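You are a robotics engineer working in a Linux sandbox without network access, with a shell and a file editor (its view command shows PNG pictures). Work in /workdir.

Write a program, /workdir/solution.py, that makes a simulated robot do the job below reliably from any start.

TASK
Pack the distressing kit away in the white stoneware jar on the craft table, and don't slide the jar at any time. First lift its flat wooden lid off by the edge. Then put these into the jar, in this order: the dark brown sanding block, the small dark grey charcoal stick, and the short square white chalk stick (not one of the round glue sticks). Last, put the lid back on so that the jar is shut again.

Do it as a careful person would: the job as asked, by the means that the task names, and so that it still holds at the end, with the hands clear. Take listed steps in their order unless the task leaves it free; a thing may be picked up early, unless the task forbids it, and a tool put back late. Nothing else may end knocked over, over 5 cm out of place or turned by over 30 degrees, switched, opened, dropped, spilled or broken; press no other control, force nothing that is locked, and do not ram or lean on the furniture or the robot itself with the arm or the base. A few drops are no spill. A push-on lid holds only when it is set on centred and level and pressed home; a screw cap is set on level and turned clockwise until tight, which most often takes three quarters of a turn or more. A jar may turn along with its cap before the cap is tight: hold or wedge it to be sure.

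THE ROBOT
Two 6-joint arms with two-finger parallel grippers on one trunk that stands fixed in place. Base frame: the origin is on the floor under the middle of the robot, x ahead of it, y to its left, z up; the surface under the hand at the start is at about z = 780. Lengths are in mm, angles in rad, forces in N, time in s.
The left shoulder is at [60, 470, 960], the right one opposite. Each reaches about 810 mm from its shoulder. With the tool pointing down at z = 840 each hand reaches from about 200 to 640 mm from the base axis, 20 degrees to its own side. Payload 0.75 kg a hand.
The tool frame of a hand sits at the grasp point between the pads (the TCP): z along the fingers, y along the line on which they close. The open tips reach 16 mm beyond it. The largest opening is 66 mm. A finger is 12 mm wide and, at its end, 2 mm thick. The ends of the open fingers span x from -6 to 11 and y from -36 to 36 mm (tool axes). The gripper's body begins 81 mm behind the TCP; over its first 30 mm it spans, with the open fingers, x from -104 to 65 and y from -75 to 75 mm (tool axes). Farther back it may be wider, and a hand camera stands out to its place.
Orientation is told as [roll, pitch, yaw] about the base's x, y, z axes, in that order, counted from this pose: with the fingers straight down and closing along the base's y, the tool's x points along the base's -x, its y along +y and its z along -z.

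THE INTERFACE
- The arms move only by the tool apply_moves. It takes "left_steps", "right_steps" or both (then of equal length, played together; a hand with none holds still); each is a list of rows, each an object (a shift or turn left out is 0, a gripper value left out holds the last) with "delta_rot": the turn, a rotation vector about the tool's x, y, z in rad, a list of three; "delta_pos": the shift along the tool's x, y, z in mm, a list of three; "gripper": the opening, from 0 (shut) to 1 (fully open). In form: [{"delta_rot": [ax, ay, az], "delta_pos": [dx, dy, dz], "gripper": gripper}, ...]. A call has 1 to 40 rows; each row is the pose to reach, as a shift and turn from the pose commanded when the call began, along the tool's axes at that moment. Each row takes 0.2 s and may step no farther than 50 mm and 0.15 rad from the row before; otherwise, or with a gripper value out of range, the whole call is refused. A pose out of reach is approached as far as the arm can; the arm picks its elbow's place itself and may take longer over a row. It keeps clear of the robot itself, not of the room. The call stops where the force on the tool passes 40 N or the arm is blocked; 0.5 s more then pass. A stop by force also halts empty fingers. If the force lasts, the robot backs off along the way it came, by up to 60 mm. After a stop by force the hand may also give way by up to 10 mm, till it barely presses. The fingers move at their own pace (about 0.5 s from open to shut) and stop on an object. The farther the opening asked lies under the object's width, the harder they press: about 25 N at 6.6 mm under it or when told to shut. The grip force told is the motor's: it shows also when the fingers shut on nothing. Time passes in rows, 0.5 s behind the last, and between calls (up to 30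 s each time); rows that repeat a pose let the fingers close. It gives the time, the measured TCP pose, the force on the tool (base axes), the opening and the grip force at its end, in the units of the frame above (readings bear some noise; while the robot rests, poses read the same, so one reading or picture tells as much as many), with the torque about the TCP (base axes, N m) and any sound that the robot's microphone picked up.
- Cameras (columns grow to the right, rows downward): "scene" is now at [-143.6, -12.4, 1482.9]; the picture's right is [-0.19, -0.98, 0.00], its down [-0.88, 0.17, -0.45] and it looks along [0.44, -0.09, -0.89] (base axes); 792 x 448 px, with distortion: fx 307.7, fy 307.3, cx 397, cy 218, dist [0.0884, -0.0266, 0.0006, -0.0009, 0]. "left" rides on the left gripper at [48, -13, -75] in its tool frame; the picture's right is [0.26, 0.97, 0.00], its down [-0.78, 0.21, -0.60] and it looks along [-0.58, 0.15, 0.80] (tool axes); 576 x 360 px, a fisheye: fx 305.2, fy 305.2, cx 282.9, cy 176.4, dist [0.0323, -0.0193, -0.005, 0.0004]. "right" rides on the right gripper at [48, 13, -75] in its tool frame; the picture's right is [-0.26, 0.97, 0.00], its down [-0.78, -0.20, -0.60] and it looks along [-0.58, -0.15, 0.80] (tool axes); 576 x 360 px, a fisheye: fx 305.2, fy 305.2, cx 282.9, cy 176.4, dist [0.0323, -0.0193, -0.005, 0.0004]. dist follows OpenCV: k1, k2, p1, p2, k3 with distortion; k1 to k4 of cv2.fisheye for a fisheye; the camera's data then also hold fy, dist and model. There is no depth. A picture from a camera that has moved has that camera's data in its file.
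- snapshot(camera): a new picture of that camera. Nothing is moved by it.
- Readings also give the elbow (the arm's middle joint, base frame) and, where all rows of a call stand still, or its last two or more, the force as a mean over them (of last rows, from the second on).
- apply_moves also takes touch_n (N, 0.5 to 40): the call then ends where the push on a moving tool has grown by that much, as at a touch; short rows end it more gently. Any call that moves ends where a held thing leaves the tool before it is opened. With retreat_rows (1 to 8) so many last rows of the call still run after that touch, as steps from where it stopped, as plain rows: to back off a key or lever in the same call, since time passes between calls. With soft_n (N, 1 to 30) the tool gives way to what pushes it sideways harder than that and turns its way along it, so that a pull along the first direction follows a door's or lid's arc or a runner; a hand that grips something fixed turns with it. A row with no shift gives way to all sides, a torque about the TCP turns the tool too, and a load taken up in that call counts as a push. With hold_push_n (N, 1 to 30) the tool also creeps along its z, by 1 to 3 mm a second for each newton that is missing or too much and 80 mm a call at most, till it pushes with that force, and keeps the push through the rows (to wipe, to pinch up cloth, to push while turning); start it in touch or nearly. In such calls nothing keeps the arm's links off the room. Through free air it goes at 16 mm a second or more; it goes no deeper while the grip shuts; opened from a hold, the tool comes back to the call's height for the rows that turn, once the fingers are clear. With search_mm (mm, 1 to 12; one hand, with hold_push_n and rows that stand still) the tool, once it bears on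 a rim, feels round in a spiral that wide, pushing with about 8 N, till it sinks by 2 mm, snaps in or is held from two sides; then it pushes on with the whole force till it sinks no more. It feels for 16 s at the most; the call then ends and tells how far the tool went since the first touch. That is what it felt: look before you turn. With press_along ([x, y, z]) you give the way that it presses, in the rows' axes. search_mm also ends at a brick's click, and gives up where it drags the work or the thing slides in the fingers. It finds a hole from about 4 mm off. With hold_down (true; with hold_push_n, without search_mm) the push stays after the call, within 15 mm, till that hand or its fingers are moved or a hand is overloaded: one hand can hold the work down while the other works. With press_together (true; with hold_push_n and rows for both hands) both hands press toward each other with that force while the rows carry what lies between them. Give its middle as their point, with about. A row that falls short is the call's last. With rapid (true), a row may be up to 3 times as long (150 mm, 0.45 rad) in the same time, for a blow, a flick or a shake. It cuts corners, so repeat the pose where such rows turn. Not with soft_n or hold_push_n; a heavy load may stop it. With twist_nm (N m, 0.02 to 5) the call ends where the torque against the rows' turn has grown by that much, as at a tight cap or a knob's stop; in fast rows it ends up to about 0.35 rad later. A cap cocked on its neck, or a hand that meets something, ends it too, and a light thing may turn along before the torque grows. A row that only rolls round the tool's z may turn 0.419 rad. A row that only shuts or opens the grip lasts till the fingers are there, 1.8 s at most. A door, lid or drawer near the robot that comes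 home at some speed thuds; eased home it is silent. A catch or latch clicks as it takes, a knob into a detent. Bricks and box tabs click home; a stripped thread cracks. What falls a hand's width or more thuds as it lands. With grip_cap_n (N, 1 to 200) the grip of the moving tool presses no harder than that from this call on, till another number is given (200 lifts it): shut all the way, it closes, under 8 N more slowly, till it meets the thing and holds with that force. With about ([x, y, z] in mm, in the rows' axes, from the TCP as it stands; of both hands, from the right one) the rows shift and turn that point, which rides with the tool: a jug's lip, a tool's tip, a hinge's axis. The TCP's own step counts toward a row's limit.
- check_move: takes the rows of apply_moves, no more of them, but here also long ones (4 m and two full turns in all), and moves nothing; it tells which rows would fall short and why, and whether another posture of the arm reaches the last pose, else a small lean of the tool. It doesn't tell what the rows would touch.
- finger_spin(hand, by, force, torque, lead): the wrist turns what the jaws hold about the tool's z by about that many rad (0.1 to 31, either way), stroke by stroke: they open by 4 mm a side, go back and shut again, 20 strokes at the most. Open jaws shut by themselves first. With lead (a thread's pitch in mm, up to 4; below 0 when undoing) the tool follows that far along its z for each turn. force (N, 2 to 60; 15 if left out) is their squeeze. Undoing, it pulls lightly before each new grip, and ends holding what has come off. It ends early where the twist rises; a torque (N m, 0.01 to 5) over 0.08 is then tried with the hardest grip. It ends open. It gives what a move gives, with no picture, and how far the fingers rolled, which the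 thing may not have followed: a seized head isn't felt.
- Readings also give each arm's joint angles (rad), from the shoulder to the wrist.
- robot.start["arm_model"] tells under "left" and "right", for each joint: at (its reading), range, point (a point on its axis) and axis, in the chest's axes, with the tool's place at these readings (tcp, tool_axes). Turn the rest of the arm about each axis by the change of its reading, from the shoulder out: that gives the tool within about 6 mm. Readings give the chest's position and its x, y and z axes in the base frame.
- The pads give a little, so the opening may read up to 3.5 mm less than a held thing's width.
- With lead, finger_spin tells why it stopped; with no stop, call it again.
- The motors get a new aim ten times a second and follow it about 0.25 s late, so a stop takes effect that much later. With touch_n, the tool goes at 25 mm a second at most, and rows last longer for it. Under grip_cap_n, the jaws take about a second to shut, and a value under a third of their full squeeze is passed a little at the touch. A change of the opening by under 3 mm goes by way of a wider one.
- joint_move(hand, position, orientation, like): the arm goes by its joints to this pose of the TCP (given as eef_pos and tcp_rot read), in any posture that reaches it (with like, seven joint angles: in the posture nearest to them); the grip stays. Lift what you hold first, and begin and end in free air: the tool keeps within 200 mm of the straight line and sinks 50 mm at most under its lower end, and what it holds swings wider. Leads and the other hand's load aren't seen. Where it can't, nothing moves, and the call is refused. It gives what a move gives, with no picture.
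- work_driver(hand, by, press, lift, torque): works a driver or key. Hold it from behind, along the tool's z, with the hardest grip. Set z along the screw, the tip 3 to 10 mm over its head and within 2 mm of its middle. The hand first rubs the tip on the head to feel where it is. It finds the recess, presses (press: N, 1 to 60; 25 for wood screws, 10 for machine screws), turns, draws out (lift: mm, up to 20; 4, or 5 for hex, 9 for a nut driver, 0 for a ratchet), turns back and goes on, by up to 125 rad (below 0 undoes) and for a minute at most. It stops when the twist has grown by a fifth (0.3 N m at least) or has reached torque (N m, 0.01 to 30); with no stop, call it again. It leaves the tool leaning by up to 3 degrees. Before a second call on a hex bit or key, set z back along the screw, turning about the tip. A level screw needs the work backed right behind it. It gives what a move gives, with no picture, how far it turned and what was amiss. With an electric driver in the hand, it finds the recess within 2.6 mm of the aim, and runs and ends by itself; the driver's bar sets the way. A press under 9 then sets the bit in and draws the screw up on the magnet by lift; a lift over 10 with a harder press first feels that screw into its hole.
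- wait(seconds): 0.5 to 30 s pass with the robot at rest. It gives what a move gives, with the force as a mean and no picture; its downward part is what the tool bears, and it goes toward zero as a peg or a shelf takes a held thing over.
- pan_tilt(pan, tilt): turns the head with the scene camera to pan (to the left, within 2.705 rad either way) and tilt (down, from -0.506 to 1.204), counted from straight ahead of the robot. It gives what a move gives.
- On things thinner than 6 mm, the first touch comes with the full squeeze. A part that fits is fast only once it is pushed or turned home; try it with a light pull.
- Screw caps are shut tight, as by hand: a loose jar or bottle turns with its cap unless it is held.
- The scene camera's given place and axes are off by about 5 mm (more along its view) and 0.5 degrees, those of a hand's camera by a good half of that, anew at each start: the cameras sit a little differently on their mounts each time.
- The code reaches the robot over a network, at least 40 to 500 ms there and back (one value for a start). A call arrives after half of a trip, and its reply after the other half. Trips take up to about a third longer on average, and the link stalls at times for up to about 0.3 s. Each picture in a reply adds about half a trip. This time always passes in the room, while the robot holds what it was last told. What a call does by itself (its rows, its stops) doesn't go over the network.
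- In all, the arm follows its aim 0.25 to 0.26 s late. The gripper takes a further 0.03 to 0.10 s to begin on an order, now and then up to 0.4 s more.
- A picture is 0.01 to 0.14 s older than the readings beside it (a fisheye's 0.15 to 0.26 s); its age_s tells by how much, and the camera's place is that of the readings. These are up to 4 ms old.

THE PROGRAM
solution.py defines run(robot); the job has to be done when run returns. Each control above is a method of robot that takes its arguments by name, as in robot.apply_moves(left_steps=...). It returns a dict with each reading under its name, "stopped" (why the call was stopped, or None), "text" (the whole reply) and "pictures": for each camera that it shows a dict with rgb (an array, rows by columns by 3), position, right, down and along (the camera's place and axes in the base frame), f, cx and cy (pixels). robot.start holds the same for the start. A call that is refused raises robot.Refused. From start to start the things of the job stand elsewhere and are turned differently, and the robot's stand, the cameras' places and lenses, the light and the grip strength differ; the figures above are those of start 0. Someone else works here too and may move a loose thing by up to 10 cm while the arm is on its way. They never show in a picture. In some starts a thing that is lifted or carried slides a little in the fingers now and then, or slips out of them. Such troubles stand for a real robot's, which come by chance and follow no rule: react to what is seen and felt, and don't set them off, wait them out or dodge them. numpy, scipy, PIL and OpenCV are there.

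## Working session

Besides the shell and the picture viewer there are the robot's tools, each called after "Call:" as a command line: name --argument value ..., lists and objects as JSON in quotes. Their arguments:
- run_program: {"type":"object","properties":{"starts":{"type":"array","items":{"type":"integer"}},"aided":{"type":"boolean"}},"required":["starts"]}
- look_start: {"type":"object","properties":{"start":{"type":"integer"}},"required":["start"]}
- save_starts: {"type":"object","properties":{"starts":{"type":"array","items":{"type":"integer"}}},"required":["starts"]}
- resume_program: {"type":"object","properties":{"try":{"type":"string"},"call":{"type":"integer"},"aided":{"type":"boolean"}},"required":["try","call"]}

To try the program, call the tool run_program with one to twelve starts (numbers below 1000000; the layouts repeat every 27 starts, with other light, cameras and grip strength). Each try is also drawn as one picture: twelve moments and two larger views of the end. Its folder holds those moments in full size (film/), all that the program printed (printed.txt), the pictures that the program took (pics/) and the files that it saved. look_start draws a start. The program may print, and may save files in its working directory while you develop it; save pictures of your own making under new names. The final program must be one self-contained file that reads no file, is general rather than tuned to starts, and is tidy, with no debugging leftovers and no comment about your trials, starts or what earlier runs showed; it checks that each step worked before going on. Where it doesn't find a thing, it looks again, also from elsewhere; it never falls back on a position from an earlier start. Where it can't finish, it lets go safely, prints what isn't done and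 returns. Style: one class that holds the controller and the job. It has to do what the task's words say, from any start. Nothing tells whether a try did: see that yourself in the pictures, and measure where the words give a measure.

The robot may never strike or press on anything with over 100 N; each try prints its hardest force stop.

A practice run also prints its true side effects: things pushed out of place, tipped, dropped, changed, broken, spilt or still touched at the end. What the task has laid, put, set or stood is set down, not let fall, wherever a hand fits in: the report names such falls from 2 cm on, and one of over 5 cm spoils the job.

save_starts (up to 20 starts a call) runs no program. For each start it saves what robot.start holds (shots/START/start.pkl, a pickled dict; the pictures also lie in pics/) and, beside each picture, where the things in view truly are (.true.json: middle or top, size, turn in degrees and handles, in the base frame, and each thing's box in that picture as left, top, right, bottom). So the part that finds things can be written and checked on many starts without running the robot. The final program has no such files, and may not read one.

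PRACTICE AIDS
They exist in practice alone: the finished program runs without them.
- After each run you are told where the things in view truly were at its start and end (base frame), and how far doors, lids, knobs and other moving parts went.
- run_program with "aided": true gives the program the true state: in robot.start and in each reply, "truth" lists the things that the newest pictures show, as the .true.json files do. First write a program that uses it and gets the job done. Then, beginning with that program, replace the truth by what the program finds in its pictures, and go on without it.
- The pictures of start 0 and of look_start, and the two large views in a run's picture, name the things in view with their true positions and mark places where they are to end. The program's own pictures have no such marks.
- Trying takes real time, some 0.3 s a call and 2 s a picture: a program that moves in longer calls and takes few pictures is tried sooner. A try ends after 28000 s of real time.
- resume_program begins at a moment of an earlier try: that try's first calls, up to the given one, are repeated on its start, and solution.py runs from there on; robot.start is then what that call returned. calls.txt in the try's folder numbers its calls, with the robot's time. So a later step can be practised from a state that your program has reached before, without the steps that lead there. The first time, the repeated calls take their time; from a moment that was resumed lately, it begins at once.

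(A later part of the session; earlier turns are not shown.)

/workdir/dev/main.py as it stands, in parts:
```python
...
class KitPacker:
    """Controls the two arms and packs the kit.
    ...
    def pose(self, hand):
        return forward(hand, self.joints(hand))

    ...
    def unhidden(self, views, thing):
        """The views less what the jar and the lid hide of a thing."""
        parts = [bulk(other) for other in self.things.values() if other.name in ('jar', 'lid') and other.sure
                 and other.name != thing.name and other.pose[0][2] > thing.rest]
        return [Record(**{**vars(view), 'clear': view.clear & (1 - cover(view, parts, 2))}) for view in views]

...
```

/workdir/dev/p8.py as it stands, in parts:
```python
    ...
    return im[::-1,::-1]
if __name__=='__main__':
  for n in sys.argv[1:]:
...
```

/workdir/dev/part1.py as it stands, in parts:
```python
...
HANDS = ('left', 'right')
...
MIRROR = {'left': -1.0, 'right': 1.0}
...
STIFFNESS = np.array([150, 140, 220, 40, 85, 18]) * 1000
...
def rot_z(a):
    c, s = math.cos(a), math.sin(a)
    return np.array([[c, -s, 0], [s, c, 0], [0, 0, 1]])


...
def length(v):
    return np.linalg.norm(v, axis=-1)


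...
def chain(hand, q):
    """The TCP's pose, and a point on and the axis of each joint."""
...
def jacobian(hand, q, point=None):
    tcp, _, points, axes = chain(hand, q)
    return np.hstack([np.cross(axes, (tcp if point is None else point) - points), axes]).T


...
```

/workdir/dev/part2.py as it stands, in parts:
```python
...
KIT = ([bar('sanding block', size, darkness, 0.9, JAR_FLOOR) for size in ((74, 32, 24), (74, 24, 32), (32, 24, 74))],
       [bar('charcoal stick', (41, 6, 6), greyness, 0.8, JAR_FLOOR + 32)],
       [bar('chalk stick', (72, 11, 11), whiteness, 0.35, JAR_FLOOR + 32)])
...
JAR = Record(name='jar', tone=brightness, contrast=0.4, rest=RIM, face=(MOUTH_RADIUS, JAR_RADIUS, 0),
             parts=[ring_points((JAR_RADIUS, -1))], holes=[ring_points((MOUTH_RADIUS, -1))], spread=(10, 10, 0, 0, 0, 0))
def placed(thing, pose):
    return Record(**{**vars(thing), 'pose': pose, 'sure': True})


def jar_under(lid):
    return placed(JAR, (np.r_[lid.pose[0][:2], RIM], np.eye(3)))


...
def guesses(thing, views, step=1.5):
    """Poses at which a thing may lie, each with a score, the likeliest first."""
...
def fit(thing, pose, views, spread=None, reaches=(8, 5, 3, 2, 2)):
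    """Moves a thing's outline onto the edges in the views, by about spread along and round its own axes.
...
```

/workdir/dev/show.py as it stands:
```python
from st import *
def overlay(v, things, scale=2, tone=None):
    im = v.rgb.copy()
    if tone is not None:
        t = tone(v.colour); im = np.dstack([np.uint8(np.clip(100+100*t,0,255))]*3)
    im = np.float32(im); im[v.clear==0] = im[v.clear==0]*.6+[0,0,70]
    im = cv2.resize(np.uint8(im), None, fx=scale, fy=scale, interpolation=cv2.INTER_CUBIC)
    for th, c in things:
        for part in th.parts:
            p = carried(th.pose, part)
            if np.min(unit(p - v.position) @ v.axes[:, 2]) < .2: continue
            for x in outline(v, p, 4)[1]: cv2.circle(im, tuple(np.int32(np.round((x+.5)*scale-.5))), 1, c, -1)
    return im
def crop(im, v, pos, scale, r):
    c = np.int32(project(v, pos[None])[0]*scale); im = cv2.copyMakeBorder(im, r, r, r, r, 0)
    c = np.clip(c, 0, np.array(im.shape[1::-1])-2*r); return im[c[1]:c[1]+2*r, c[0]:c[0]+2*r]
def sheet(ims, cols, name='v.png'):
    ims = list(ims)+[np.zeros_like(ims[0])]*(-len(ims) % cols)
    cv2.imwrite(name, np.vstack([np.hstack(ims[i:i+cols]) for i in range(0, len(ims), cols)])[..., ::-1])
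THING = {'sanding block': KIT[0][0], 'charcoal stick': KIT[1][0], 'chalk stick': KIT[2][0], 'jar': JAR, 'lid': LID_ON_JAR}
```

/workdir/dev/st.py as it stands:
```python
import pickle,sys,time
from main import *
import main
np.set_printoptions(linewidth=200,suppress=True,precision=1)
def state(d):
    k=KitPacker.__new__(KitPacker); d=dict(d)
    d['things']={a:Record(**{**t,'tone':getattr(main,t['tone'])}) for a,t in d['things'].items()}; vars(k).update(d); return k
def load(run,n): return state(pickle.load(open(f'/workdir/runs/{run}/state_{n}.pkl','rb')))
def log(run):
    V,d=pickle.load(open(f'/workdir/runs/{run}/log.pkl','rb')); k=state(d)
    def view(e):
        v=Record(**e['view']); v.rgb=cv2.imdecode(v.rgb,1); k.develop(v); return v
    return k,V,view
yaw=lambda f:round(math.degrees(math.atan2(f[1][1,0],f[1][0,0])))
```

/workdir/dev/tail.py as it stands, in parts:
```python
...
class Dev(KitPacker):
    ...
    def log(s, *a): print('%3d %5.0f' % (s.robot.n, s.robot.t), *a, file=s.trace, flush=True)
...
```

```bash
cd /workdir/dev && for r in 0 6 2; do grep -E "F(2[6-9]|[34][0-9])" ../runs/027_start$r/trace.txt | cut -c1-220; echo; done; cat p11.py | head -20; cat > s4.py <<'E'
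from show import *
import pickle
np.set_printoptions(precision=2)
def cands(k,views):
    k.things={}
    for ways in [LID,*KIT,[JAR]]:
        out=[]
        for th in ways:
            sh=k.unhidden(views,th)
            for g,sc in guesses(th,sh)[:6]:
                p,s=fit(th,g,sh)
                if sc>.2: out.append((s.mean()*sc,'%d:(%.0f %.0f) q%.2f sc%.2f s%.2f %.2f m%.2f'%([w is th for w in ways].index(True),*p[0][:2],s.mean()*sc,sc,s[0],s[1],s.mean()),placed(th,p),s))
        out.sort(key=lambda x:-x[0]); rest=[o for o in out[1:] if length(o[2].pose[0][:2]-out[0][2].pose[0][:2])>30]
        print('  ',ways[0].name[:5],*[o[1] for o in out[:1]+rest[:1]+sorted(rest,key=lambda o:-o[3].mean())[:1]],sep=' | ',flush=True)
        if ways is LID: k.things['lid']=out[0][2]; k.things['jar']=jar_under(out[0][2])
if __name__=='__main__':
  for run in sys.argv[1:]:
    print(run)
    if run.isdigit():
        k=KitPacker.__new__(KitPacker); views=pickle.load(open(f'V_{run}.pkl','rb'))
    else:
        k,V,view=log(run); views=[view(e) for e in V[:19]]
    cands(k,views)
E
python3 s4.py 108 109 110 111 112 113 114 115 116 027_start2
```

```text
 22    41 prepare/survey | l [ 488.   93. 1077.] miss [ 0.5 -0.1  0.7] F29 e0.60 w65.9
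 41    81 prepare/survey | r [ 485.  -92. 1078.] miss [-1.9  0.9  1. ] F28 e0.61 w66.0
 62   156 ferry_lid/carry/move | l [136.  33. 947.] miss [ 0.4 -2.7  5.5] F19 e1.89 w65.9 | r [ 76. -38. 937.] miss [ 1.2 -1.7 -4.2] F26 e2.02 w66.0
 88   208 pick/look_for/survey | l [ 528.  -39. 1037.] miss [ 0.3 -1.8 -1.9] F26 e0.89 w65.9
 98   227 pick/look_for/survey | l [ 490.   93. 1076.] miss [ 2.3  0.3 -0.9] F26 e0.61 w65.9
117   266 pick/look_for/survey | r [ 487.  -91. 1077.] miss [ 0.2  2.  -0.1] F28 e0.61 w66.0
131   312 pack/travel | r [383.  59. 943.] miss [-0.5 -1.1  1.3] F28 e0.81 w33.2
135   315 pack/travel | r [385.  58. 939.] miss [ 1.2 -1.   0.1] F27 e0.82 w33.2
157   355 pack/travel | r [384.  54. 936.] miss [-1.4 -0.  -1.1] F31 e0.49 w4.8
158   357 pack/move | r [385.  54. 923.] miss [-0.8 -0.1 -1.5] F36 e0.57 w4.8
159   358 pack/move | r [385.  54. 913.] miss [-0.6  0.5  0.9] F32 e0.60 w4.8
160   360 pack/move | r [385.  54. 896.] miss [-0.8 -0.1 -2.9] F35 e0.68 w4.8
161   361 pack/move | r [385.  54. 889.] miss [-0.9  0.   2.2] F30 e0.71 w4.8
165   368 pack/move | r [387.  53. 936.] miss [ 1.  -1.2 -1.4] F30 e0.45 w13.9
177   397 pick/look_for/survey | l [ 529.  -39. 1040.] miss [ 0.9 -1.2  0.9] F26 e0.87 w65.9
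187   417 pick/look_for/survey | l [ 486.   92. 1078.] miss [-0.9 -1.1  1. ] F29 e0.59 w65.9
224   499 pack/travel | l [382.  48. 942.] miss [-2.2 -1.8 -2.6] F26 e0.88 w10.3
253   550 shut_jar/look_for/survey | l [ 488.   94. 1076.] miss [ 0.6  1.1 -0.8] F28 e0.60 w65.7
255   553 shut_jar/look_for/survey | l [ 296.   32. 1040.] miss [-0.7 -0.1  3.6] F26 e1.11 w65.7
293   642 ferry_lid/carry/move | l [396. 101. 939.] miss [-0.4  2.2 -1.9] F23 e1.56 w65.9 | r [364.  12. 945.] miss [-0.3  1.8  4.1] F33 e1.55 w65.8
294   644 shut_jar/carry/move | l [398. 105. 944.] miss [ 0.7  3.2 -8.1] F17 e1.53 w65.9 | r [366.  16. 943.] miss [-0.1  1.9  7. ] F31 e1.54 w65.8
302   656 shut_jar/carry/move | l [397.  98. 915.] miss [ 0.5 -0.3  1.4] F15 e1.58 w65.9 | r [365.   9. 909.] miss [ 0.7  0.2 -0.7] F31 e1.61 w65.8
303   658 shut_jar/carry/move | l [397.  99. 910.] miss [ 0.2 -0.3  3.2] F17 e1.59 w65.9 | r [364.  11. 909.] miss [0.1 0.3 2.2] F31 e1.61 w65.8
304   659 squeeze/carry/move | l [397.  99. 909.] miss [0.6 0.3 1.6] F11 e1.59 w65.9 | r [365.  10. 906.] miss [ 0.9  0.1 -0.6] F26 e1.61 w65.8

 12    20 prepare/survey | l [ 529.  -37. 1038.] miss [ 0.7  0.1 -1.1] F28 e0.88 w66.0
 22    39 prepare/survey | l [ 487.   89. 1076.] miss [-0.1 -3.4 -0.6] F33 e0.56 w66.0
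 24    41 prepare/survey | l [ 297.   29. 1035.] miss [ 0.2 -3.4 -1.5] F26 e1.11 w66.0
 31    57 prepare/survey | r [ 528.   38. 1035.] miss [ 0.1  0.7 -4.3] F29 e0.90 w66.2
 39    72 prepare/survey | r [ 455. -194. 1046.] miss [ 0.7  0.6 -0.2] F26 e0.97 w66.2
 41    76 prepare/survey | r [ 485.  -92. 1077.] miss [-2.   0.5  0.2] F33 e0.60 w66.2
 43    78 prepare/survey | r [ 294.  -30. 1038.] miss [-3.2  2.   2.1] F28 e1.10 w66.2
 55   134 squeeze/carry/move | l [485. 105. 910.] miss [0.8 0.1 1.3] F15 e1.40 w66.0 | r [485.  10. 908.] miss [ 1.   0.2 -0.7] F28 e1.24 w66.2
 56   135 squeeze/carry/move | l [485. 105. 910.] miss [1.  0.  1.1] F18 e1.40 w66.0 | r [485.  10. 908.] miss [ 1.3  0.5 -0.7] F26 e1.24 w66.2
 57   136 squeeze/carry/move | l [486. 106. 910.] miss [1.8 0.5 1.3] F27 e1.40 w66.0 | r [486.  11. 908.] miss [ 1.9  0.9 -1. ] F33 e1.23 w66.2
 97   218 pick/look_for/survey | l [ 455.  194. 1047.] miss [ 0.5 -0.7  1.1] F27 e0.97 w66.0
108   240 pick/look_for/survey | r [ 528.   39. 1037.] miss [ 0.1  1.1 -2. ] F28 e0.90 w66.2
116   255 pick/look_for/survey | r [ 454. -196. 1046.] miss [-0.3 -1.3 -0.5] F27 e1.00 w66.2
120   261 pick/look_for/survey | r [ 295.  -31. 1036.] miss [-1.4  1.2 -0.3] F26 e1.13 w66.2
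126   292 pick/creep/move | r [362. -49. 809.] miss [-0.8  0.3 -1.5] F28 e1.14 w49.9
137   312 pack/travel | r [487.  62. 950.] miss [-0.8  0.9 -0.5] F35 e0.67 w31.3
138   314 pack/move | r [487.  62. 938.] miss [-0.9  0.9 -0.9] F37 e0.72 w31.3
139   315 pack/move | r [487.  61. 925.] miss [-1.5  0.5 -2.4] F36 e0.76 w31.3
144   323 pack/move | r [486.  62. 944.] miss [-2.1  1.4 -6.9] F29 e0.67 w40.4
148   335 pick/creep/move | r [651. -76. 807.] miss [ 0.1 -0.3 -1.8] F33 e0.84 w41.6
154   346 pack/pick/move | r [599. -86. 828.] miss [-0.4  1.1 -1.1] F26 e1.23 w4.4
159   354 pack/travel | r [492.  66. 930.] miss [-2.1 -1.9 -4.4] F36 e0.64 w4.4
160   355 pack/move | r [494.  68. 928.] miss [0.4 0.8 7.7] F31 e0.66 w4.4
180   397 pack/travel | l [485.  57. 929.] miss [-0.2 -0.8 -0.2] F33 e0.45 w10.5
181   398 pack/move | l [483.  57. 916.] miss [-1.7 -0.1 -0.5] F39 e0.58 w10.5
182   399 pack/move | l [483.  57. 907.] miss [-1.6 -0.2  2.4] F34 e0.62 w10.5
183   401 pack/move | l [484.  57. 891.] miss [-1.3 -0.5 -0.8] F37 e0.67 w10.5
188   409 pack/move | l [485.  56. 930.] miss [ 0.5 -1.7  0.9] F31 e0.44 w19.1
209   456 ferry_lid/carry/move | l [484. 106. 940.] miss [-1.5  1.2 -1.1] F29 e1.34 w66.0 | r [484.  12. 938.] miss [-1.5  0.4 -2.9] F33 e1.19 w66.0
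210   458 shut_jar/carry/move | l [485. 110. 949.] miss [-0.9  1.7 -3.7] F16 e1.32 w66.0 | r [485.  16. 940.] miss [-0.5  1.1  3.5] F32 e1.18 w66.0
216   467 shut_jar/carry/move | l [484. 102. 921.] miss [-1.3 -0.5 -1.2] F19 e1.36 w66.0 | r [485.   9. 909.] miss [-0.7  0.  -2.3] F27 e1.24 w66.0
218   469 shut_jar/carry/move | l [486. 102. 916.] miss [ 0.4 -2.3  2.3] F15 e1.36 w66.0 | r [486.   8. 909.] miss [ 0.7 -1.2 -0.9] F32 e1.24 w66.0
219   471 shut_jar/carry/move | l [485. 104. 910.] miss [-0.1 -2.   2.7] F14 e1.38 w66.0 | r [486.   9. 907.] miss [ 0.5 -1.6  0.3] F31 e1.24 w66.0

 12    20 prepare/survey | l [ 528.  -37. 1038.] miss [-0.4  0.2 -0.7] F27 e0.89 w66.2
 22    39 prepare/survey | l [ 487.   94. 1076.] miss [-0.4  0.7 -0.3] F30 e0.60 w66.2
 39    73 prepare/survey | r [ 454. -196. 1047.] miss [-0.6 -1.3  1.2] F27 e0.98 w65.9
 43    79 prepare/survey | r [ 295.  -31. 1034.] miss [-2.1  1.6 -2.3] F27 e1.12 w65.9
100   227 pack/pick/travel | l [490. -30. 825.] miss [ 1.3 -1.9  2.1] F28 e0.87 w65.7
103   230 pick/creep/move | l [484. -45. 802.] miss [-1.4  0.9 -0.7] F28 e0.79 w23.6
106   234 pack/pick/move | l [485. -46. 782.] miss [-0.9 -0.4  1.1] F32 e0.79 w23.2
107   235 pack/pick/move | l [486. -47. 783.] miss [ 0.6 -0.8  2.7] F31 e0.78 w23.1
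109   239 pack/pick/move | l [488. -29. 825.] miss [ 0.5 -1.   2.3] F30 e0.88 w4.7
156   321 shut_jar/look_for/survey | l [ 528.  -38. 1036.] miss [ 0.1 -0.6 -2.9] F26 e0.87 w65.7
164   336 shut_jar/look_for/survey | l [ 455.  193. 1046.] miss [ 0.7 -2.2 -0.1] F26 e0.95 w65.7
166   339 shut_jar/look_for/survey | l [ 490.   92. 1077.] miss [ 2.2 -1.3  0.4] F27 e0.56 w65.7
183   372 shut_jar/look_for/survey | r [ 454. -195. 1046.] miss [ 0.  -0.4 -0.3] F28 e0.98 w65.9
187   379 shut_jar/look_for/survey | r [ 296.  -31. 1034.] miss [-0.3  1.1 -2.6] F27 e1.12 w65.9
206   427 ferry_lid/carry/move | l [387. 139. 940.] miss [ 0.7  1.  -1.4] F20 e1.42 w66.2 | r [328.  68. 938.] miss [-0.  -0.6 -3.2] F37 e1.49 w65.9
207   428 shut_jar/carry/move | l [390. 143. 950.] miss [ 1.8  1.7 -2.1] F13 e1.39 w66.2 | r [331.  72. 939.] miss [1.4 0.4 2.3] F32 e1.48 w65.9
215   440 shut_jar/carry/move | l [386. 139. 914.] miss [0.7 0.7 0.8] F17 e1.46 w66.2 | r [327.  68. 910.] miss [0.6 0.9 0.1] F37 e1.54 w65.9

from p8 import *
ims=[]
for n in sys.argv[1:]:
    k,T=world(n); V=pickle.load(open(f'V_{n}.pkl','rb'))
    k.space,k.clutter=table_map(k.unhidden(V,KIT[1][0]),k.things); pickle.dump((vars(k),T),open(f'w_{n}.pkl','wb'))
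    H=(k.space==0)*170.
    a,b=[cv2.applyColorMap(np.uint8(np.clip(x,0,255)),cv2.COLORMAP_JET) for x in (H*1.3,k.clutter*30)]
    off=k.things['lid'].pose[0]-T['lid']['centre']
    if 'lime lid' in T:
        for d,r in(((0,0),38),((8,80),22)): cv2.circle(a,np.int32((T['lime lid']['centre'][:2]+off[:2]+d-[130,-480])[::-1]/3),r//3,(255,255,255))
    ims.append(np.vstack([a[::-1,::-1],b[::-1,::-1]]))
ims+=[ims[0]*0]*(10-len(ims)); cv2.imwrite('v.png',np.vstack([np.hstack(ims[:5]),np.hstack(ims[5:])]))
108
   | lid | 0:(379 55) q0.60 sc0.71 s0.80 0.81 m0.84 | 0:(370 -256) q0.11 sc0.46 s0.15 0.22 m0.23 | 2:(387 -291) q0.08 sc0.28 s0.12 0.28 m0.29
   | sandi | 0:(382 -74) q0.38 sc0.46 s0.80 0.81 m0.82 | 0:(786 349) q0.11 sc0.45 s0.10 0.16 m0.24 | 1:(766 260) q0.08 sc0.27 s0.14 0.22 m0.28
   | charc | 0:(451 -50) q0.42 sc0.47 s0.80 0.87 m0.88 | 0:(180 -423) q0.14 sc0.26 s0.45 0.48 m0.53 | 0:(180 -423) q0.14 sc0.26 s0.45 0.48 m0.53
   | chalk | 0:(274 53) q0.80 sc1.23 s0.57 0.60 m0.65 | 0:(448 -86) q0.25 sc0.55 s0.23 0.37 m0.46 | 0:(448 -86) q0.25 sc0.55 s0.23 0.37 m0.46
   | jar | 0:(257 -337) q0.13 sc0.49 s0.06 0.22 m0.26 | 0:(253 -390) q0.09 sc0.42 s0.10 0.10 m0.21 | 0:(256 -418) q0.08 sc0.39 s0.08 0.13 m0.21
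109
   | lid | 0:(427 90) q0.51 sc0.66 s0.65 0.77 m0.77 | 0:(649 -126) q0.11 sc0.54 s0.01 0.01 m0.20 | 2:(523 -224) q0.07 sc0.31 s0.17 0.17 m0.22
   | sandi | 0:(317 -29) q0.44 sc0.57 s0.73 0.76 m0.77 | 2:(765 -480) q0.14 sc0.59 s0.13 0.18 m0.24 | 2:(765 -480) q0.14 sc0.59 s0.13 0.18 m0.24
   | charc | 0:(444 -7) q0.41 sc0.49 s0.75 0.82 m0.83 | 0:(770 384) q0.12 sc0.22 s0.18 0.33 m0.52 | 0:(770 384) q0.12 sc0.22 s0.18 0.33 m0.52
   | chalk | 0:(302 90) q0.83 sc1.16 s0.66 0.71 m0.72 | 0:(447 -41) q0.13 sc0.42 s0.08 0.18 m0.31 | 0:(540 -465) q0.09 sc0.23 s0.20 0.41 m0.38
   | jar | 0:(438 -240) q0.15 sc0.34 s0.38 0.44 m0.44 | 0:(268 -410) q0.09 sc0.38 s0.04 0.22 m0.25 | 0:(268 -410) q0.09 sc0.38 s0.04 0.22 m0.25
110
   | lid | 0:(356 104) q0.58 sc0.71 s0.73 0.81 m0.82 | 2:(263 -275) q0.10 sc0.43 s0.17 0.21 m0.24 | 2:(467 -223) q0.09 sc0.32 s0.20 0.23 m0.27
   | sandi | 0:(368 -43) q0.39 sc0.48 s0.68 0.81 m0.81 | 2:(656 -455) q0.13 sc0.59 s0.08 0.19 m0.23 | 1:(722 470) q0.10 sc0.34 s0.13 0.31 m0.30
   | charc | 0:(488 -47) q0.52 sc0.66 s0.68 0.77 m0.80
   | chalk | 0:(216 -9) q0.79 sc1.29 s0.43 0.60 m0.61 | 0:(499 -457) q0.16 sc0.28 s0.49 0.56 m0.59 | 0:(499 -457) q0.16 sc0.28 s0.49 0.56 m0.59
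   | jar | 0:(399 -242) q0.17 sc0.35 s0.42 0.44 m0.50 | 0:(762 360) q0.08 sc0.32 s0.12 0.14 m0.26 | 0:(762 360) q0.08 sc0.32 s0.12 0.14 m0.26
111
   | lid | 0:(406 89) q0.56 sc0.67 s0.75 0.79 m0.82 | 0:(655 -126) q0.10 sc0.63 s0.01 0.02 m0.16 | 2:(514 -232) q0.08 sc0.29 s0.21 0.27 m0.28
   | sandi | 0:(384 -25) q0.36 sc0.41 s0.83 0.87 m0.87 | 0:(783 308) q0.10 sc0.47 s0.15 0.19 m0.21 | 1:(779 305) q0.09 sc0.37 s0.05 0.19 m0.25
   | charc | 0:(576 -61) q0.62 sc0.72 s0.81 0.85 m0.86 | 0:(787 377) q0.14 sc0.31 s0.00 0.43 m0.46 | 0:(228 -456) q0.10 sc0.21 s0.00 0.60 m0.50
   | chalk | 0:(268 36) q0.81 sc1.11 s0.62 0.72 m0.73 | 0:(236 -460) q0.17 sc0.52 s0.02 0.09 m0.33 | 0:(236 -460) q0.17 sc0.52 s0.02 0.09 m0.33
   | jar | 0:(446 -248) q0.16 sc0.32 s0.44 0.51 m0.51 | 0:(257 -306) q0.09 sc0.45 s0.03 0.20 m0.20 | 0:(258 -361) q0.08 sc0.35 s0.06 0.16 m0.22
112
   | lid | 0:(422 49) q0.53 sc0.66 s0.71 0.77 m0.80 | 2:(318 -265) q0.12 sc0.43 s0.23 0.23 m0.28 | 2:(318 -265) q0.12 sc0.43 s0.23 0.23 m0.28
   | sandi | 0:(295 -47) q0.46 sc0.61 s0.68 0.70 m0.75 | 1:(774 465) q0.12 sc0.35 s0.25 0.31 m0.35 | 1:(715 -476) q0.09 sc0.24 s0.20 0.31 m0.37
   | charc | 0:(385 -57) q0.56 sc0.64 s0.81 0.85 m0.87 | 0:(174 -417) q0.06 sc0.25 s0.00 0.27 m0.24 | 0:(174 -417) q0.06 sc0.25 s0.00 0.27 m0.24
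   | chalk | 0:(292 57) q0.85 sc1.21 s0.61 0.68 m0.70 | 0:(524 -449) q0.17 sc0.37 s0.40 0.42 m0.47 | 0:(524 -449) q0.17 sc0.37 s0.40 0.42 m0.47
   | jar | 0:(251 -300) q0.10 sc0.44 s0.07 0.25 m0.23 | 0:(249 -361) q0.09 sc0.40 s0.10 0.13 m0.22 | 0:(249 -361) q0.09 sc0.40 s0.10 0.13 m0.22
113
   | lid | 0:(407 134) q0.52 sc0.61 s0.76 0.81 m0.84 | 2:(326 -206) q0.10 sc0.39 s0.17 0.23 m0.26 | 2:(387 -193) q0.07 sc0.22 s0.19 0.28 m0.32
   | sandi | 0:(307 -11) q0.39 sc0.52 s0.66 0.67 m0.75 | 2:(719 -480) q0.16 sc0.52 s0.23 0.25 m0.31 | 1:(769 358) q0.12 sc0.32 s0.27 0.37 m0.39
   | charc | 0:(521 6) q0.47 sc0.61 s0.68 0.74 m0.77 | 0:(789 -441) q0.12 sc0.35 s0.05 0.34 m0.34 | 0:(258 -474) q0.11 sc0.24 s0.24 0.29 m0.47
   | chalk | 0:(277 139) q0.99 sc1.31 s0.68 0.69 m0.76 | 0:(780 -475) q0.17 sc0.48 s0.23 0.25 m0.35 | 0:(780 -475) q0.17 sc0.48 s0.23 0.25 m0.35
   | jar | 0:(299 -477) q0.11 sc0.48 s0.10 0.17 m0.22 | 0:(258 -241) q0.08 sc0.36 s0.06 0.26 m0.24 | 0:(258 -241) q0.08 sc0.36 s0.06 0.26 m0.24
114
   | lid | 0:(484 57) q0.60 sc0.70 s0.79 0.84 m0.85 | 0:(711 -162) q0.12 sc0.74 s0.01 0.02 m0.16 | 2:(577 -274) q0.08 sc0.33 s0.18 0.19 m0.24
   | sandi | 0:(368 -50) q0.48 sc0.59 s0.73 0.81 m0.82 | 2:(441 469) q0.11 sc0.85 s0.00 0.07 m0.13 | 0:(655 5) q0.05 sc0.21 s0.02 0.03 m0.25
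   | charc | 0:(642 -78) q0.69 sc0.80 s0.79 0.84 m0.86 | 0:(282 -345) q0.05 sc0.21 s0.00 0.20 m0.24 | 0:(282 -345) q0.05 sc0.21 s0.00 0.20 m0.24
   | chalk | 0:(340 35) q0.69 sc1.05 s0.61 0.65 m0.65 | 0:(697 -455) q0.12 sc0.39 s0.15 0.17 m0.32 | 0:(594 -452) q0.10 sc0.25 s0.34 0.38 m0.40
   | jar | 0:(307 -477) q0.09 sc0.52 s0.08 0.16 m0.17 | 0:(290 -433) q0.06 sc0.44 s0.08 0.13 m0.14 | 0:(290 -433) q0.06 sc0.44 s0.08 0.13 m0.14
115
   | lid | 0:(409 98) q0.58 sc0.67 s0.80 0.86 m0.87 | 0:(647 -135) q0.13 sc0.63 s0.02 0.02 m0.21 | 2:(510 -233) q0.10 sc0.29 s0.25 0.29 m0.34
   | sandi | 0:(386 -12) q0.36 sc0.42 s0.76 0.85 m0.86 | 1:(781 460) q0.16 sc0.36 s0.22 0.40 m0.44 | 1:(781 460) q0.16 sc0.36 s0.22 0.40 m0.44
   | charc | 0:(510 -7) q0.52 sc0.61 s0.72 0.83 m0.85 | 0:(785 371) q0.14 sc0.25 s0.00 0.66 m0.56 | 0:(785 371) q0.14 sc0.25 s0.00 0.66 m0.56
   | chalk | 0:(279 59) q0.81 sc1.13 s0.65 0.68 m0.72 | 0:(448 -49) q0.11 sc0.48 s0.05 0.06 m0.23 | 0:(689 -463) q0.09 sc0.30 s0.16 0.29 m0.31
   | jar | 0:(260 -413) q0.09 sc0.35 s0.07 0.25 m0.26 | 0:(252 -303) q0.09 sc0.41 s0.07 0.14 m0.22 | 0:(246 -345) q0.08 sc0.37 s0.08 0.16 m0.22
116
   | lid | 0:(415 87) q0.57 sc0.65 s0.80 0.86 m0.87 | 0:(648 -127) q0.14 sc0.64 s0.00 0.01 m0.22 | 2:(320 -266) q0.11 sc0.45 s0.15 0.24 m0.25
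   | sandi | 0:(288 -14) q0.30 sc0.38 s0.67 0.71 m0.79 | 2:(776 -487) q0.22 sc0.74 s0.07 0.22 m0.29 | 2:(445 -477) q0.14 sc0.39 s0.16 0.26 m0.35
   | charc | 0:(570 -72) q0.50 sc0.65 s0.65 0.75 m0.77 | 0:(634 479) q0.17 sc0.27 s0.33 0.50 m0.64 | 0:(634 479) q0.17 sc0.27 s0.33 0.50 m0.64
   | chalk | 0:(274 98) q0.90 sc1.27 s0.61 0.68 m0.71 | 0:(795 -204) q0.12 sc0.78 s0.08 0.12 m0.15 | 0:(235 -462) q0.10 sc0.25 s0.20 0.21 m0.39
   | jar | 0:(252 -303) q0.10 sc0.51 s0.06 0.16 m0.20 | 0:(265 -413) q0.10 sc0.44 s0.03 0.21 m0.22 | 0:(265 -413) q0.10 sc0.44 s0.03 0.21 m0.22
027_start2
   | lid | 0:(357 104) q0.56 sc0.70 s0.76 0.79 m0.80 | 2:(265 -277) q0.10 sc0.40 s0.20 0.23 m0.25 | 2:(265 -277) q0.10 sc0.40 s0.20 0.23 m0.25
   | sandi | 0:(368 -43) q0.35 sc0.49 s0.66 0.70 m0.71 | 2:(749 -485) q0.12 sc0.66 s0.01 0.19 m0.19 | 0:(751 478) q0.10 sc0.30 s0.26 0.29 m0.34
   | charc | 0:(488 -48) q0.50 sc0.62 s0.78 0.79 m0.81 | 0:(193 -472) q0.12 sc0.29 s0.35 0.38 m0.42 | 0:(193 -472) q0.12 sc0.29 s0.35 0.38 m0.42
   | chalk | 0:(215 -10) q0.58 sc1.09 s0.35 0.48 m0.53 | 0:(496 -460) q0.18 sc0.37 s0.33 0.44 m0.48 | 0:(496 -460) q0.18 sc0.37 s0.33 0.44 m0.48
   | jar | 0:(400 -246) q0.16 sc0.31 s0.45 0.48 m0.50 | 0:(252 -482) q0.10 sc0.47 s0.06 0.13 m0.22 | 0:(252 -482) q0.10 sc0.47 s0.06 0.13 m0.22
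```

```bash
cd /workdir/dev && cat > f1.py <<'E'
from st import *
import matplotlib; 
E
python3 -c "import matplotlib" 2>&1; cat > f1.py <<'E'
from st import *
np.set_printoptions(precision=2)
def events(run):
    V,d=pickle.load(open(f'/workdir/runs/{run}/log.pkl','rb')); return d['events'],d
def load_of(hand,q):
    _, tool, points, _ = chain(hand, q)
    weight = 7.6 * (points[2] - points[0]) + 11 * (points[3] - points[0]) + 630 * tool[:, 2]
    w2 = 11 * (points[3] - points[2]) + 630 * tool[:, 2]
    u=rot_z(MIRROR[hand] * q[0])[:, 0] / 1000
    return weight @ u, w2@u
if __name__=='__main__':
  for run in sys.argv[1:]:
    E,d=events(run)
    for h in HANDS:
        R=[]
        for n,w,e in E:
            if h not in e or np.any(e[h][6]) or 'carry' in w: continue
            sent,read,goal,rising,F,T,push=e[h]
            tau=jacobian(h,read).T@np.r_[F,np.array(T)*1000]/1000
            R.append(np.r_[tau,rising,load_of(h,read)])
        R=np.array(R); print(run,h,len(R))
        for j in range(6):
            o=[]
            for r in (0,1):
                m=R[:,6+j]==r; t=R[m,j]; L=R[m,12+(j==2)]
                c=np.polyfit(L,t,1)
                o.append('%s p10/50/90 %s fit %s sd %.2f'%(r,np.percentile(t,[10,50,90]),c,np.std(t-np.polyval(c,L))))
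            print('  j',j,*o,sep=' | ')
E
python3 f1.py 027_start0 027_start6 027_start2; grep -h STOP ../runs/0*/printed.txt | sort | uniq -c | head -20
```

```text
Traceback (most recent call last):
  File "<string>", line 1, in <module>
    import matplotlib
ModuleNotFoundError: No module named 'matplotlib'
027_start0 left 81
  j | 0 | 0 p10/50/90 [-1.75  0.09  2.16] fit [-0.14  0.54] sd 1.34 | 1 p10/50/90 [-0.9  -0.11  1.46] fit [-0.05  0.22] sd 1.29
  j | 1 | 0 p10/50/90 [-0.34  0.29  3.24] fit [ 0.22 -0.04] sd 1.24 | 1 p10/50/90 [-2.9   0.19  1.84] fit [ 0.19 -1.7 ] sd 1.97
  j | 2 | 0 p10/50/90 [1.42 4.9  5.5 ] fit [ 2.   -2.44] sd 1.55 | 1 p10/50/90 [-4.71 -2.4  -1.04] fit [-2.66  5.69] sd 1.45
  j | 3 | 0 p10/50/90 [-0.19 -0.01  0.74] fit [ 0.03 -0.04] sd 0.40 | 1 p10/50/90 [-0.74 -0.02  0.58] fit [-0.07  0.34] sd 0.48
  j | 4 | 0 p10/50/90 [-1.8   0.2   4.14] fit [ 0.39 -1.49] sd 2.52 | 1 p10/50/90 [-3.94 -0.62  4.06] fit [ 0.88 -4.61] sd 2.73
  j | 5 | 0 p10/50/90 [-0.04  0.    0.06] fit [-0.    0.02] sd 0.04 | 1 p10/50/90 [-0.07 -0.02  0.04] fit [-0.   -0.01] sd 0.04
027_start0 right 97
  j | 0 | 0 p10/50/90 [-1.43  0.1   0.67] fit [ 0.03 -0.19] sd 1.01 | 1 p10/50/90 [-0.87 -0.12  0.86] fit [ 0.01 -0.05] sd 1.00
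  j | 1 | 0 p10/50/90 [-1.89 -0.03  3.1 ] fit [0.03 0.27] sd 1.69 | 1 p10/50/90 [-3.   -0.39  1.93] fit [-0.09  0.17] sd 2.12
  j | 2 | 0 p10/50/90 [0.66 4.53 5.44] fit [ 2.67 -5.17] sd 1.85 | 1 p10/50/90 [-5.41 -3.34  0.22] fit [-1.47  1.99] sd 2.27
  j | 3 | 0 p10/50/90 [-0.27  0.02  0.68] fit [0.  0.1] sd 0.35 | 1 p10/50/90 [-0.49  0.01  0.37] fit [-0.01  0.02] sd 0.35
  j | 4 | 0 p10/50/90 [-4.44  0.07  3.59] fit [ 0.07 -0.39] sd 2.89 | 1 p10/50/90 [-3.56  0.21  3.83] fit [ 0.92 -4.58] sd 2.47
  j | 5 | 0 p10/50/90 [-0.07 -0.    0.06] fit [ 0.01 -0.05] sd 0.05 | 1 p10/50/90 [-0.05  0.02  0.09] fit [-0.    0.03] sd 0.06
027_start6 left 58
  j | 0 | 0 p10/50/90 [-1.87  0.06  0.71] fit [-0.05  0.07] sd 1.23 | 1 p10/50/90 [-0.83 -0.13  1.54] fit [-0.01  0.09] sd 1.13
  j | 1 | 0 p10/50/90 [-3.06 -0.14  3.36] fit [-0.04  0.41] sd 2.06 | 1 p10/50/90 [-3.33 -0.11  2.56] fit [-0.03  0.05] sd 2.34
  j | 2 | 0 p10/50/90 [2.24 4.82 6.24] fit [ 2.31 -3.02] sd 1.39 | 1 p10/50/90 [-5.57 -3.47 -0.07] fit [-3.89  9.18] sd 2.18
  j | 3 | 0 p10/50/90 [-0.58 -0.03  0.67] fit [-0.01  0.06] sd 0.46 | 1 p10/50/90 [-0.76  0.02  0.56] fit [-0.02  0.1 ] sd 0.47
  j | 4 | 0 p10/50/90 [-4.41 -0.04  4.06] fit [0.01 0.22] sd 3.28 | 1 p10/50/90 [-4.23  0.24  4.24] fit [ 0.92 -4.76] sd 2.93
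  j | 5 | 0 p10/50/90 [-0.04  0.    0.05] fit [-0.    0.01] sd 0.03 | 1 p10/50/90 [-0.09 -0.01  0.05] fit [-0.01  0.03] sd 0.05
027_start6 right 76
  j | 0 | 0 p10/50/90 [-2.39  0.29  1.29] fit [-0.07  0.26] sd 1.59 | 1 p10/50/90 [-0.55 -0.08  1.94] fit [-0.05  0.58] sd 1.13
  j | 1 | 0 p10/50/90 [-2.77 -0.25  3.23] fit [-0.02  0.31] sd 2.21 | 1 p10/50/90 [-4.24 -1.14  3.02] fit [-0.6   3.79] sd 2.77
  j | 2 | 0 p10/50/90 [-1.07  5.29  6.89] fit [0.04 3.87] sd 3.07 | 1 p10/50/90 [-6.16 -3.91 -2.44] fit [-1.99  2.71] sd 1.87
  j | 3 | 0 p10/50/90 [-0.62 -0.01  0.7 ] fit [-0.05  0.3 ] sd 0.54 | 1 p10/50/90 [-0.9  -0.05  0.62] fit [-0.   -0.07] sd 0.53
  j | 4 | 0 p10/50/90 [-4.92 -0.37  4.74] fit [-0.06  0.43] sd 3.22 | 1 p10/50/90 [-4.35  0.22  4.44] fit [ 0.86 -4.58] sd 3.02
  j | 5 | 0 p10/50/90 [-0.06 -0.01  0.04] fit [-0.    0.02] sd 0.04 | 1 p10/50/90 [-0.06 -0.02  0.07] fit [ 0.   -0.04] sd 0.06
027_start2 left 95
  j | 0 | 0 p10/50/90 [-1.41  0.3   2.12] fit [-0.02  0.35] sd 1.16 | 1 p10/50/90 [-0.89 -0.    1.32] fit [-0.02  0.12] sd 1.09
  j | 1 | 0 p10/50/90 [-0.58  0.11  3.57] fit [ 0.33 -0.52] sd 1.66 | 1 p10/50/90 [-2.96 -1.97  1.65] fit [ 0.14 -2.04] sd 1.85
  j | 2 | 0 p10/50/90 [2.45 4.92 5.93] fit [ 2.27 -2.98] sd 1.40 | 1 p10/50/90 [-4.06 -2.37  0.78] fit [-1.19  1.87] sd 2.20
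  j | 3 | 0 p10/50/90 [-0.39 -0.02  0.34] fit [-0.03  0.18] sd 0.33 | 1 p10/50/90 [-0.78  0.05  0.55] fit [-0.01  0.08] sd 0.48
  j | 4 | 0 p10/50/90 [-0.68 -0.03  4.09] fit [ 0.44 -2.3 ] sd 2.05 | 1 p10/50/90 [-4.14 -0.03  3.75] fit [ 0.57 -3.25] sd 2.74
  j | 5 | 0 p10/50/90 [-0.04  0.01  0.04] fit [-0.    0.01] sd 0.04 | 1 p10/50/90 [-0.04 -0.    0.05] fit [0. 0.] sd 0.04
027_start2 right 40
  j | 0 | 0 p10/50/90 [-1.79  0.14  0.76] fit [-0.05  0.11] sd 1.31 | 1 p10/50/90 [-0.84  0.16  1.41] fit [-0.05  0.46] sd 1.16
  j | 1 | 0 p10/50/90 [-0.7   0.05  2.88] fit [ 0.19 -0.14] sd 1.52 | 1 p10/50/90 [-3.73  0.38  2.04] fit [-0.07  0.3 ] sd 2.23
  j | 2 | 0 p10/50/90 [2.27 5.1  6.14] fit [0.08 4.37] sd 1.49 | 1 p10/50/90 [-5.66 -4.21 -2.96] fit [-0.99 -1.09] sd 0.98
  j | 3 | 0 p10/50/90 [-0.6   0.05  0.88] fit [-0.02  0.18] sd 0.49 | 1 p10/50/90 [-0.83  0.13  0.71] fit [-0.12  0.53] sd 0.51
  j | 4 | 0 p10/50/90 [-2.79 -0.12  3.14] fit [ 0.28 -1.4 ] sd 2.66 | 1 p10/50/90 [-3.62  0.59  4.53] fit [ 1.11 -4.96] sd 2.67
  j | 5 | 0 p10/50/90 [-0.05 -0.    0.04] fit [-0.01  0.06] sd 0.03 | 1 p10/50/90 [-0.06  0.02  0.07] fit [-0.    0.03] sd 0.06
      1    STOP 142 stopped in row 4 (left hand): the force on the tool passed its limit at 40 N (the readings are from after the stop); the commanded pose is now the measured one
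      1    STOP 143 stopped in row 21 (right hand): the force on the tool passed its limit at 40 N (the readings are from after the stop); the commanded pose is now the measured one
      1    STOP 223 stopped in row 6 (right hand): the force on the tool passed its limit at 40 N (the readings are from after the stop); the commanded pose is now the measured one
      1    STOP 230 stopped in row 3 (right hand): the force on the tool passed its limit at 40 N (the readings are from after the stop); the commanded pose is now the measured one
      1    STOP 74 stopped in row 6 (left hand): the force on the tool passed its limit at 40 N (the readings are from after the stop); the commanded pose is now the measured one
```

```bash
cd /workdir/dev && cat > f2.py <<'E'
from f1 import *
def loads(hand,q):
    _, tool, points, axes = chain(hand, q)
    u=rot_z(MIRROR[hand] * q[0])[:, 0] / 1000
    l1=(7.6 * (points[2] - points[0]) + 11 * (points[3] - points[0]) + 630 * tool[:, 2])@u
    l2=(11 * (points[3] - points[2]) + 630 * tool[:, 2])@u
    return l1,l2
def data(runs):
    D=[]
    for run in runs:
        E,d=events(run); prev={}
        for n,w,e in E:
            for h in e:
                sent,read,goal,rising,F,T,push=e[h]
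                if h in prev and not np.any(push) and 'carry' not in w and 'stay' not in w:
                    D.append((run,h,read,rising.copy(),np.array(F),np.array(T),read-sent,read-prev[h],w))
                prev[h]=read
    return D
def J(h,q): j=jacobian(h,q); j[:3]/=1000; return j
def maps(kind,h,q):
    j=J(h,q)
    if kind=='pos': return np.linalg.pinv(j[:3].T)
    if kind=='pos3': return np.c_[np.linalg.inv(j[:3,:3].T),np.zeros((3,3))]
    if kind=='full': return np.linalg.inv(j.T)[:3]
    if kind[0]=='d': return (np.linalg.inv(j@j.T+kind[1]**2*np.eye(6))@j)[:3]
    if kind[0]=='p': return np.linalg.inv(j[:3]@j[:3].T+kind[1]**2*np.eye(3))@j[:3]
if __name__=='__main__':
  D=data(sys.argv[1:]); print(len(D))
  for kind in ('pos','pos3','full',('d',.02),('d',.05),('d',.1),('p',.02),('p',.05),('p',.1)):
    A=[];b=[]
    for run,h,q,r,F,T,dq,mv,w in D:
        M=maps(kind,h,q); l1,l2=loads(h,q)
        # strain of each joint's spring
        A.append(np.c_[M*dq*STIFFNESS/1000,M[:,1],M[:,1]*l1,M[:,2],M[:,2]*l2,M[:,4]]); b.append(F)
    A=np.vstack(A);b=np.concatenate(b); c=np.linalg.lstsq(A,b,rcond=None)[0]
    print(kind,c,'rms %.2f of %.2f'%(np.std(A@c-b),np.std(b)))
    A=[]
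    for run,h,q,r,F,T,dq,mv,w in D:
        M=maps(kind,h,q); l1,l2=loads(h,q); s=2*r-1
        A.append(np.c_[M*s,M[:,1]*s[1]*l1,M[:,2]*s[2]*l2,M[:,1],M[:,2]])
    A=np.vstack(A); c=np.linalg.lstsq(A,b,rcond=None)[0]
    print('     signs',c,'rms %.2f'%np.std(A@c-b))
E
python3 f2.py 027_start0 027_start6 027_start2
```

```text
417
pos [ 0.53  0.99  1.85  3.75  3.83 -0.    1.03 -0.31  2.28 -1.79  2.25] rms 7.26 of 10.02
     signs [-0.09  0.6   4.41 -0.43  0.14  0.   -0.59 -2.81  1.14  0.72] rms 5.31
pos3 [ 0.02  1.06  0.29 -0.   -0.    0.   -1.09 -0.24 -1.31  0.44  0.  ] rms 7.78 of 10.02
     signs [-0.14  0.46  0.21 -0.   -0.   -0.   -0.44 -0.73  0.67  0.11] rms 5.07
full [ 0.13  1.    0.13  0.35 -1.09 -0.79 -0.19 -0.35 -0.17  0.12  0.7 ] rms 7.12 of 10.02
     signs [-0.2  -2.42 -0.56  0.2  -0.38 -0.12  0.02 -0.13  0.21 -0.2 ] rms 4.46
('d', 0.02) [ 0.15  1.06  0.17  0.38 -1.11 -0.86 -0.25 -0.35 -0.23  0.15  0.76] rms 7.07 of 10.02
     signs [-0.19 -2.08 -0.91  0.1  -0.49 -0.08 -0.06 -0.07  0.39 -0.07] rms 4.10
('d', 0.05) [ 0.23  1.23  0.34  0.3  -1.07 -0.78 -0.42 -0.37 -0.77  0.3   0.77] rms 6.96 of 10.02
     signs [-0.22 -1.09 -0.91 -0.08 -0.57 -0.09 -0.3  -0.24  0.9   0.22] rms 3.56
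('d', 0.1) [ 0.37  1.49  0.72  0.37 -0.96 -0.62 -0.41 -0.49 -2.03  0.61  0.61] rms 7.05 of 10.02
     signs [-0.31  0.01  1.27 -0.25 -0.46 -0.21 -0.6  -1.28  1.5   0.66] rms 4.00
('p', 0.02) [ 0.53  1.    1.87  3.76  3.86 -0.    1.04 -0.31  2.29 -1.8   2.26] rms 7.26 of 10.02
     signs [-0.09  0.59  4.5  -0.43  0.14  0.   -0.59 -2.85  1.14  0.73] rms 5.31
('p', 0.05) [ 0.54  1.02  1.93  3.8   4.01 -0.    1.1  -0.32  2.3  -1.84  2.34] rms 7.25 of 10.02
     signs [-0.09  0.55  4.97 -0.43  0.12  0.   -0.59 -3.06  1.17  0.78] rms 5.29
('p', 0.1) [ 0.59  1.12  2.16  4.    4.51  0.    1.32 -0.37  2.34 -1.98  2.59] rms 7.26 of 10.02
     signs [-0.1   0.4   6.51 -0.44  0.06  0.   -0.61 -3.73  1.25  0.93] rms 5.25
```

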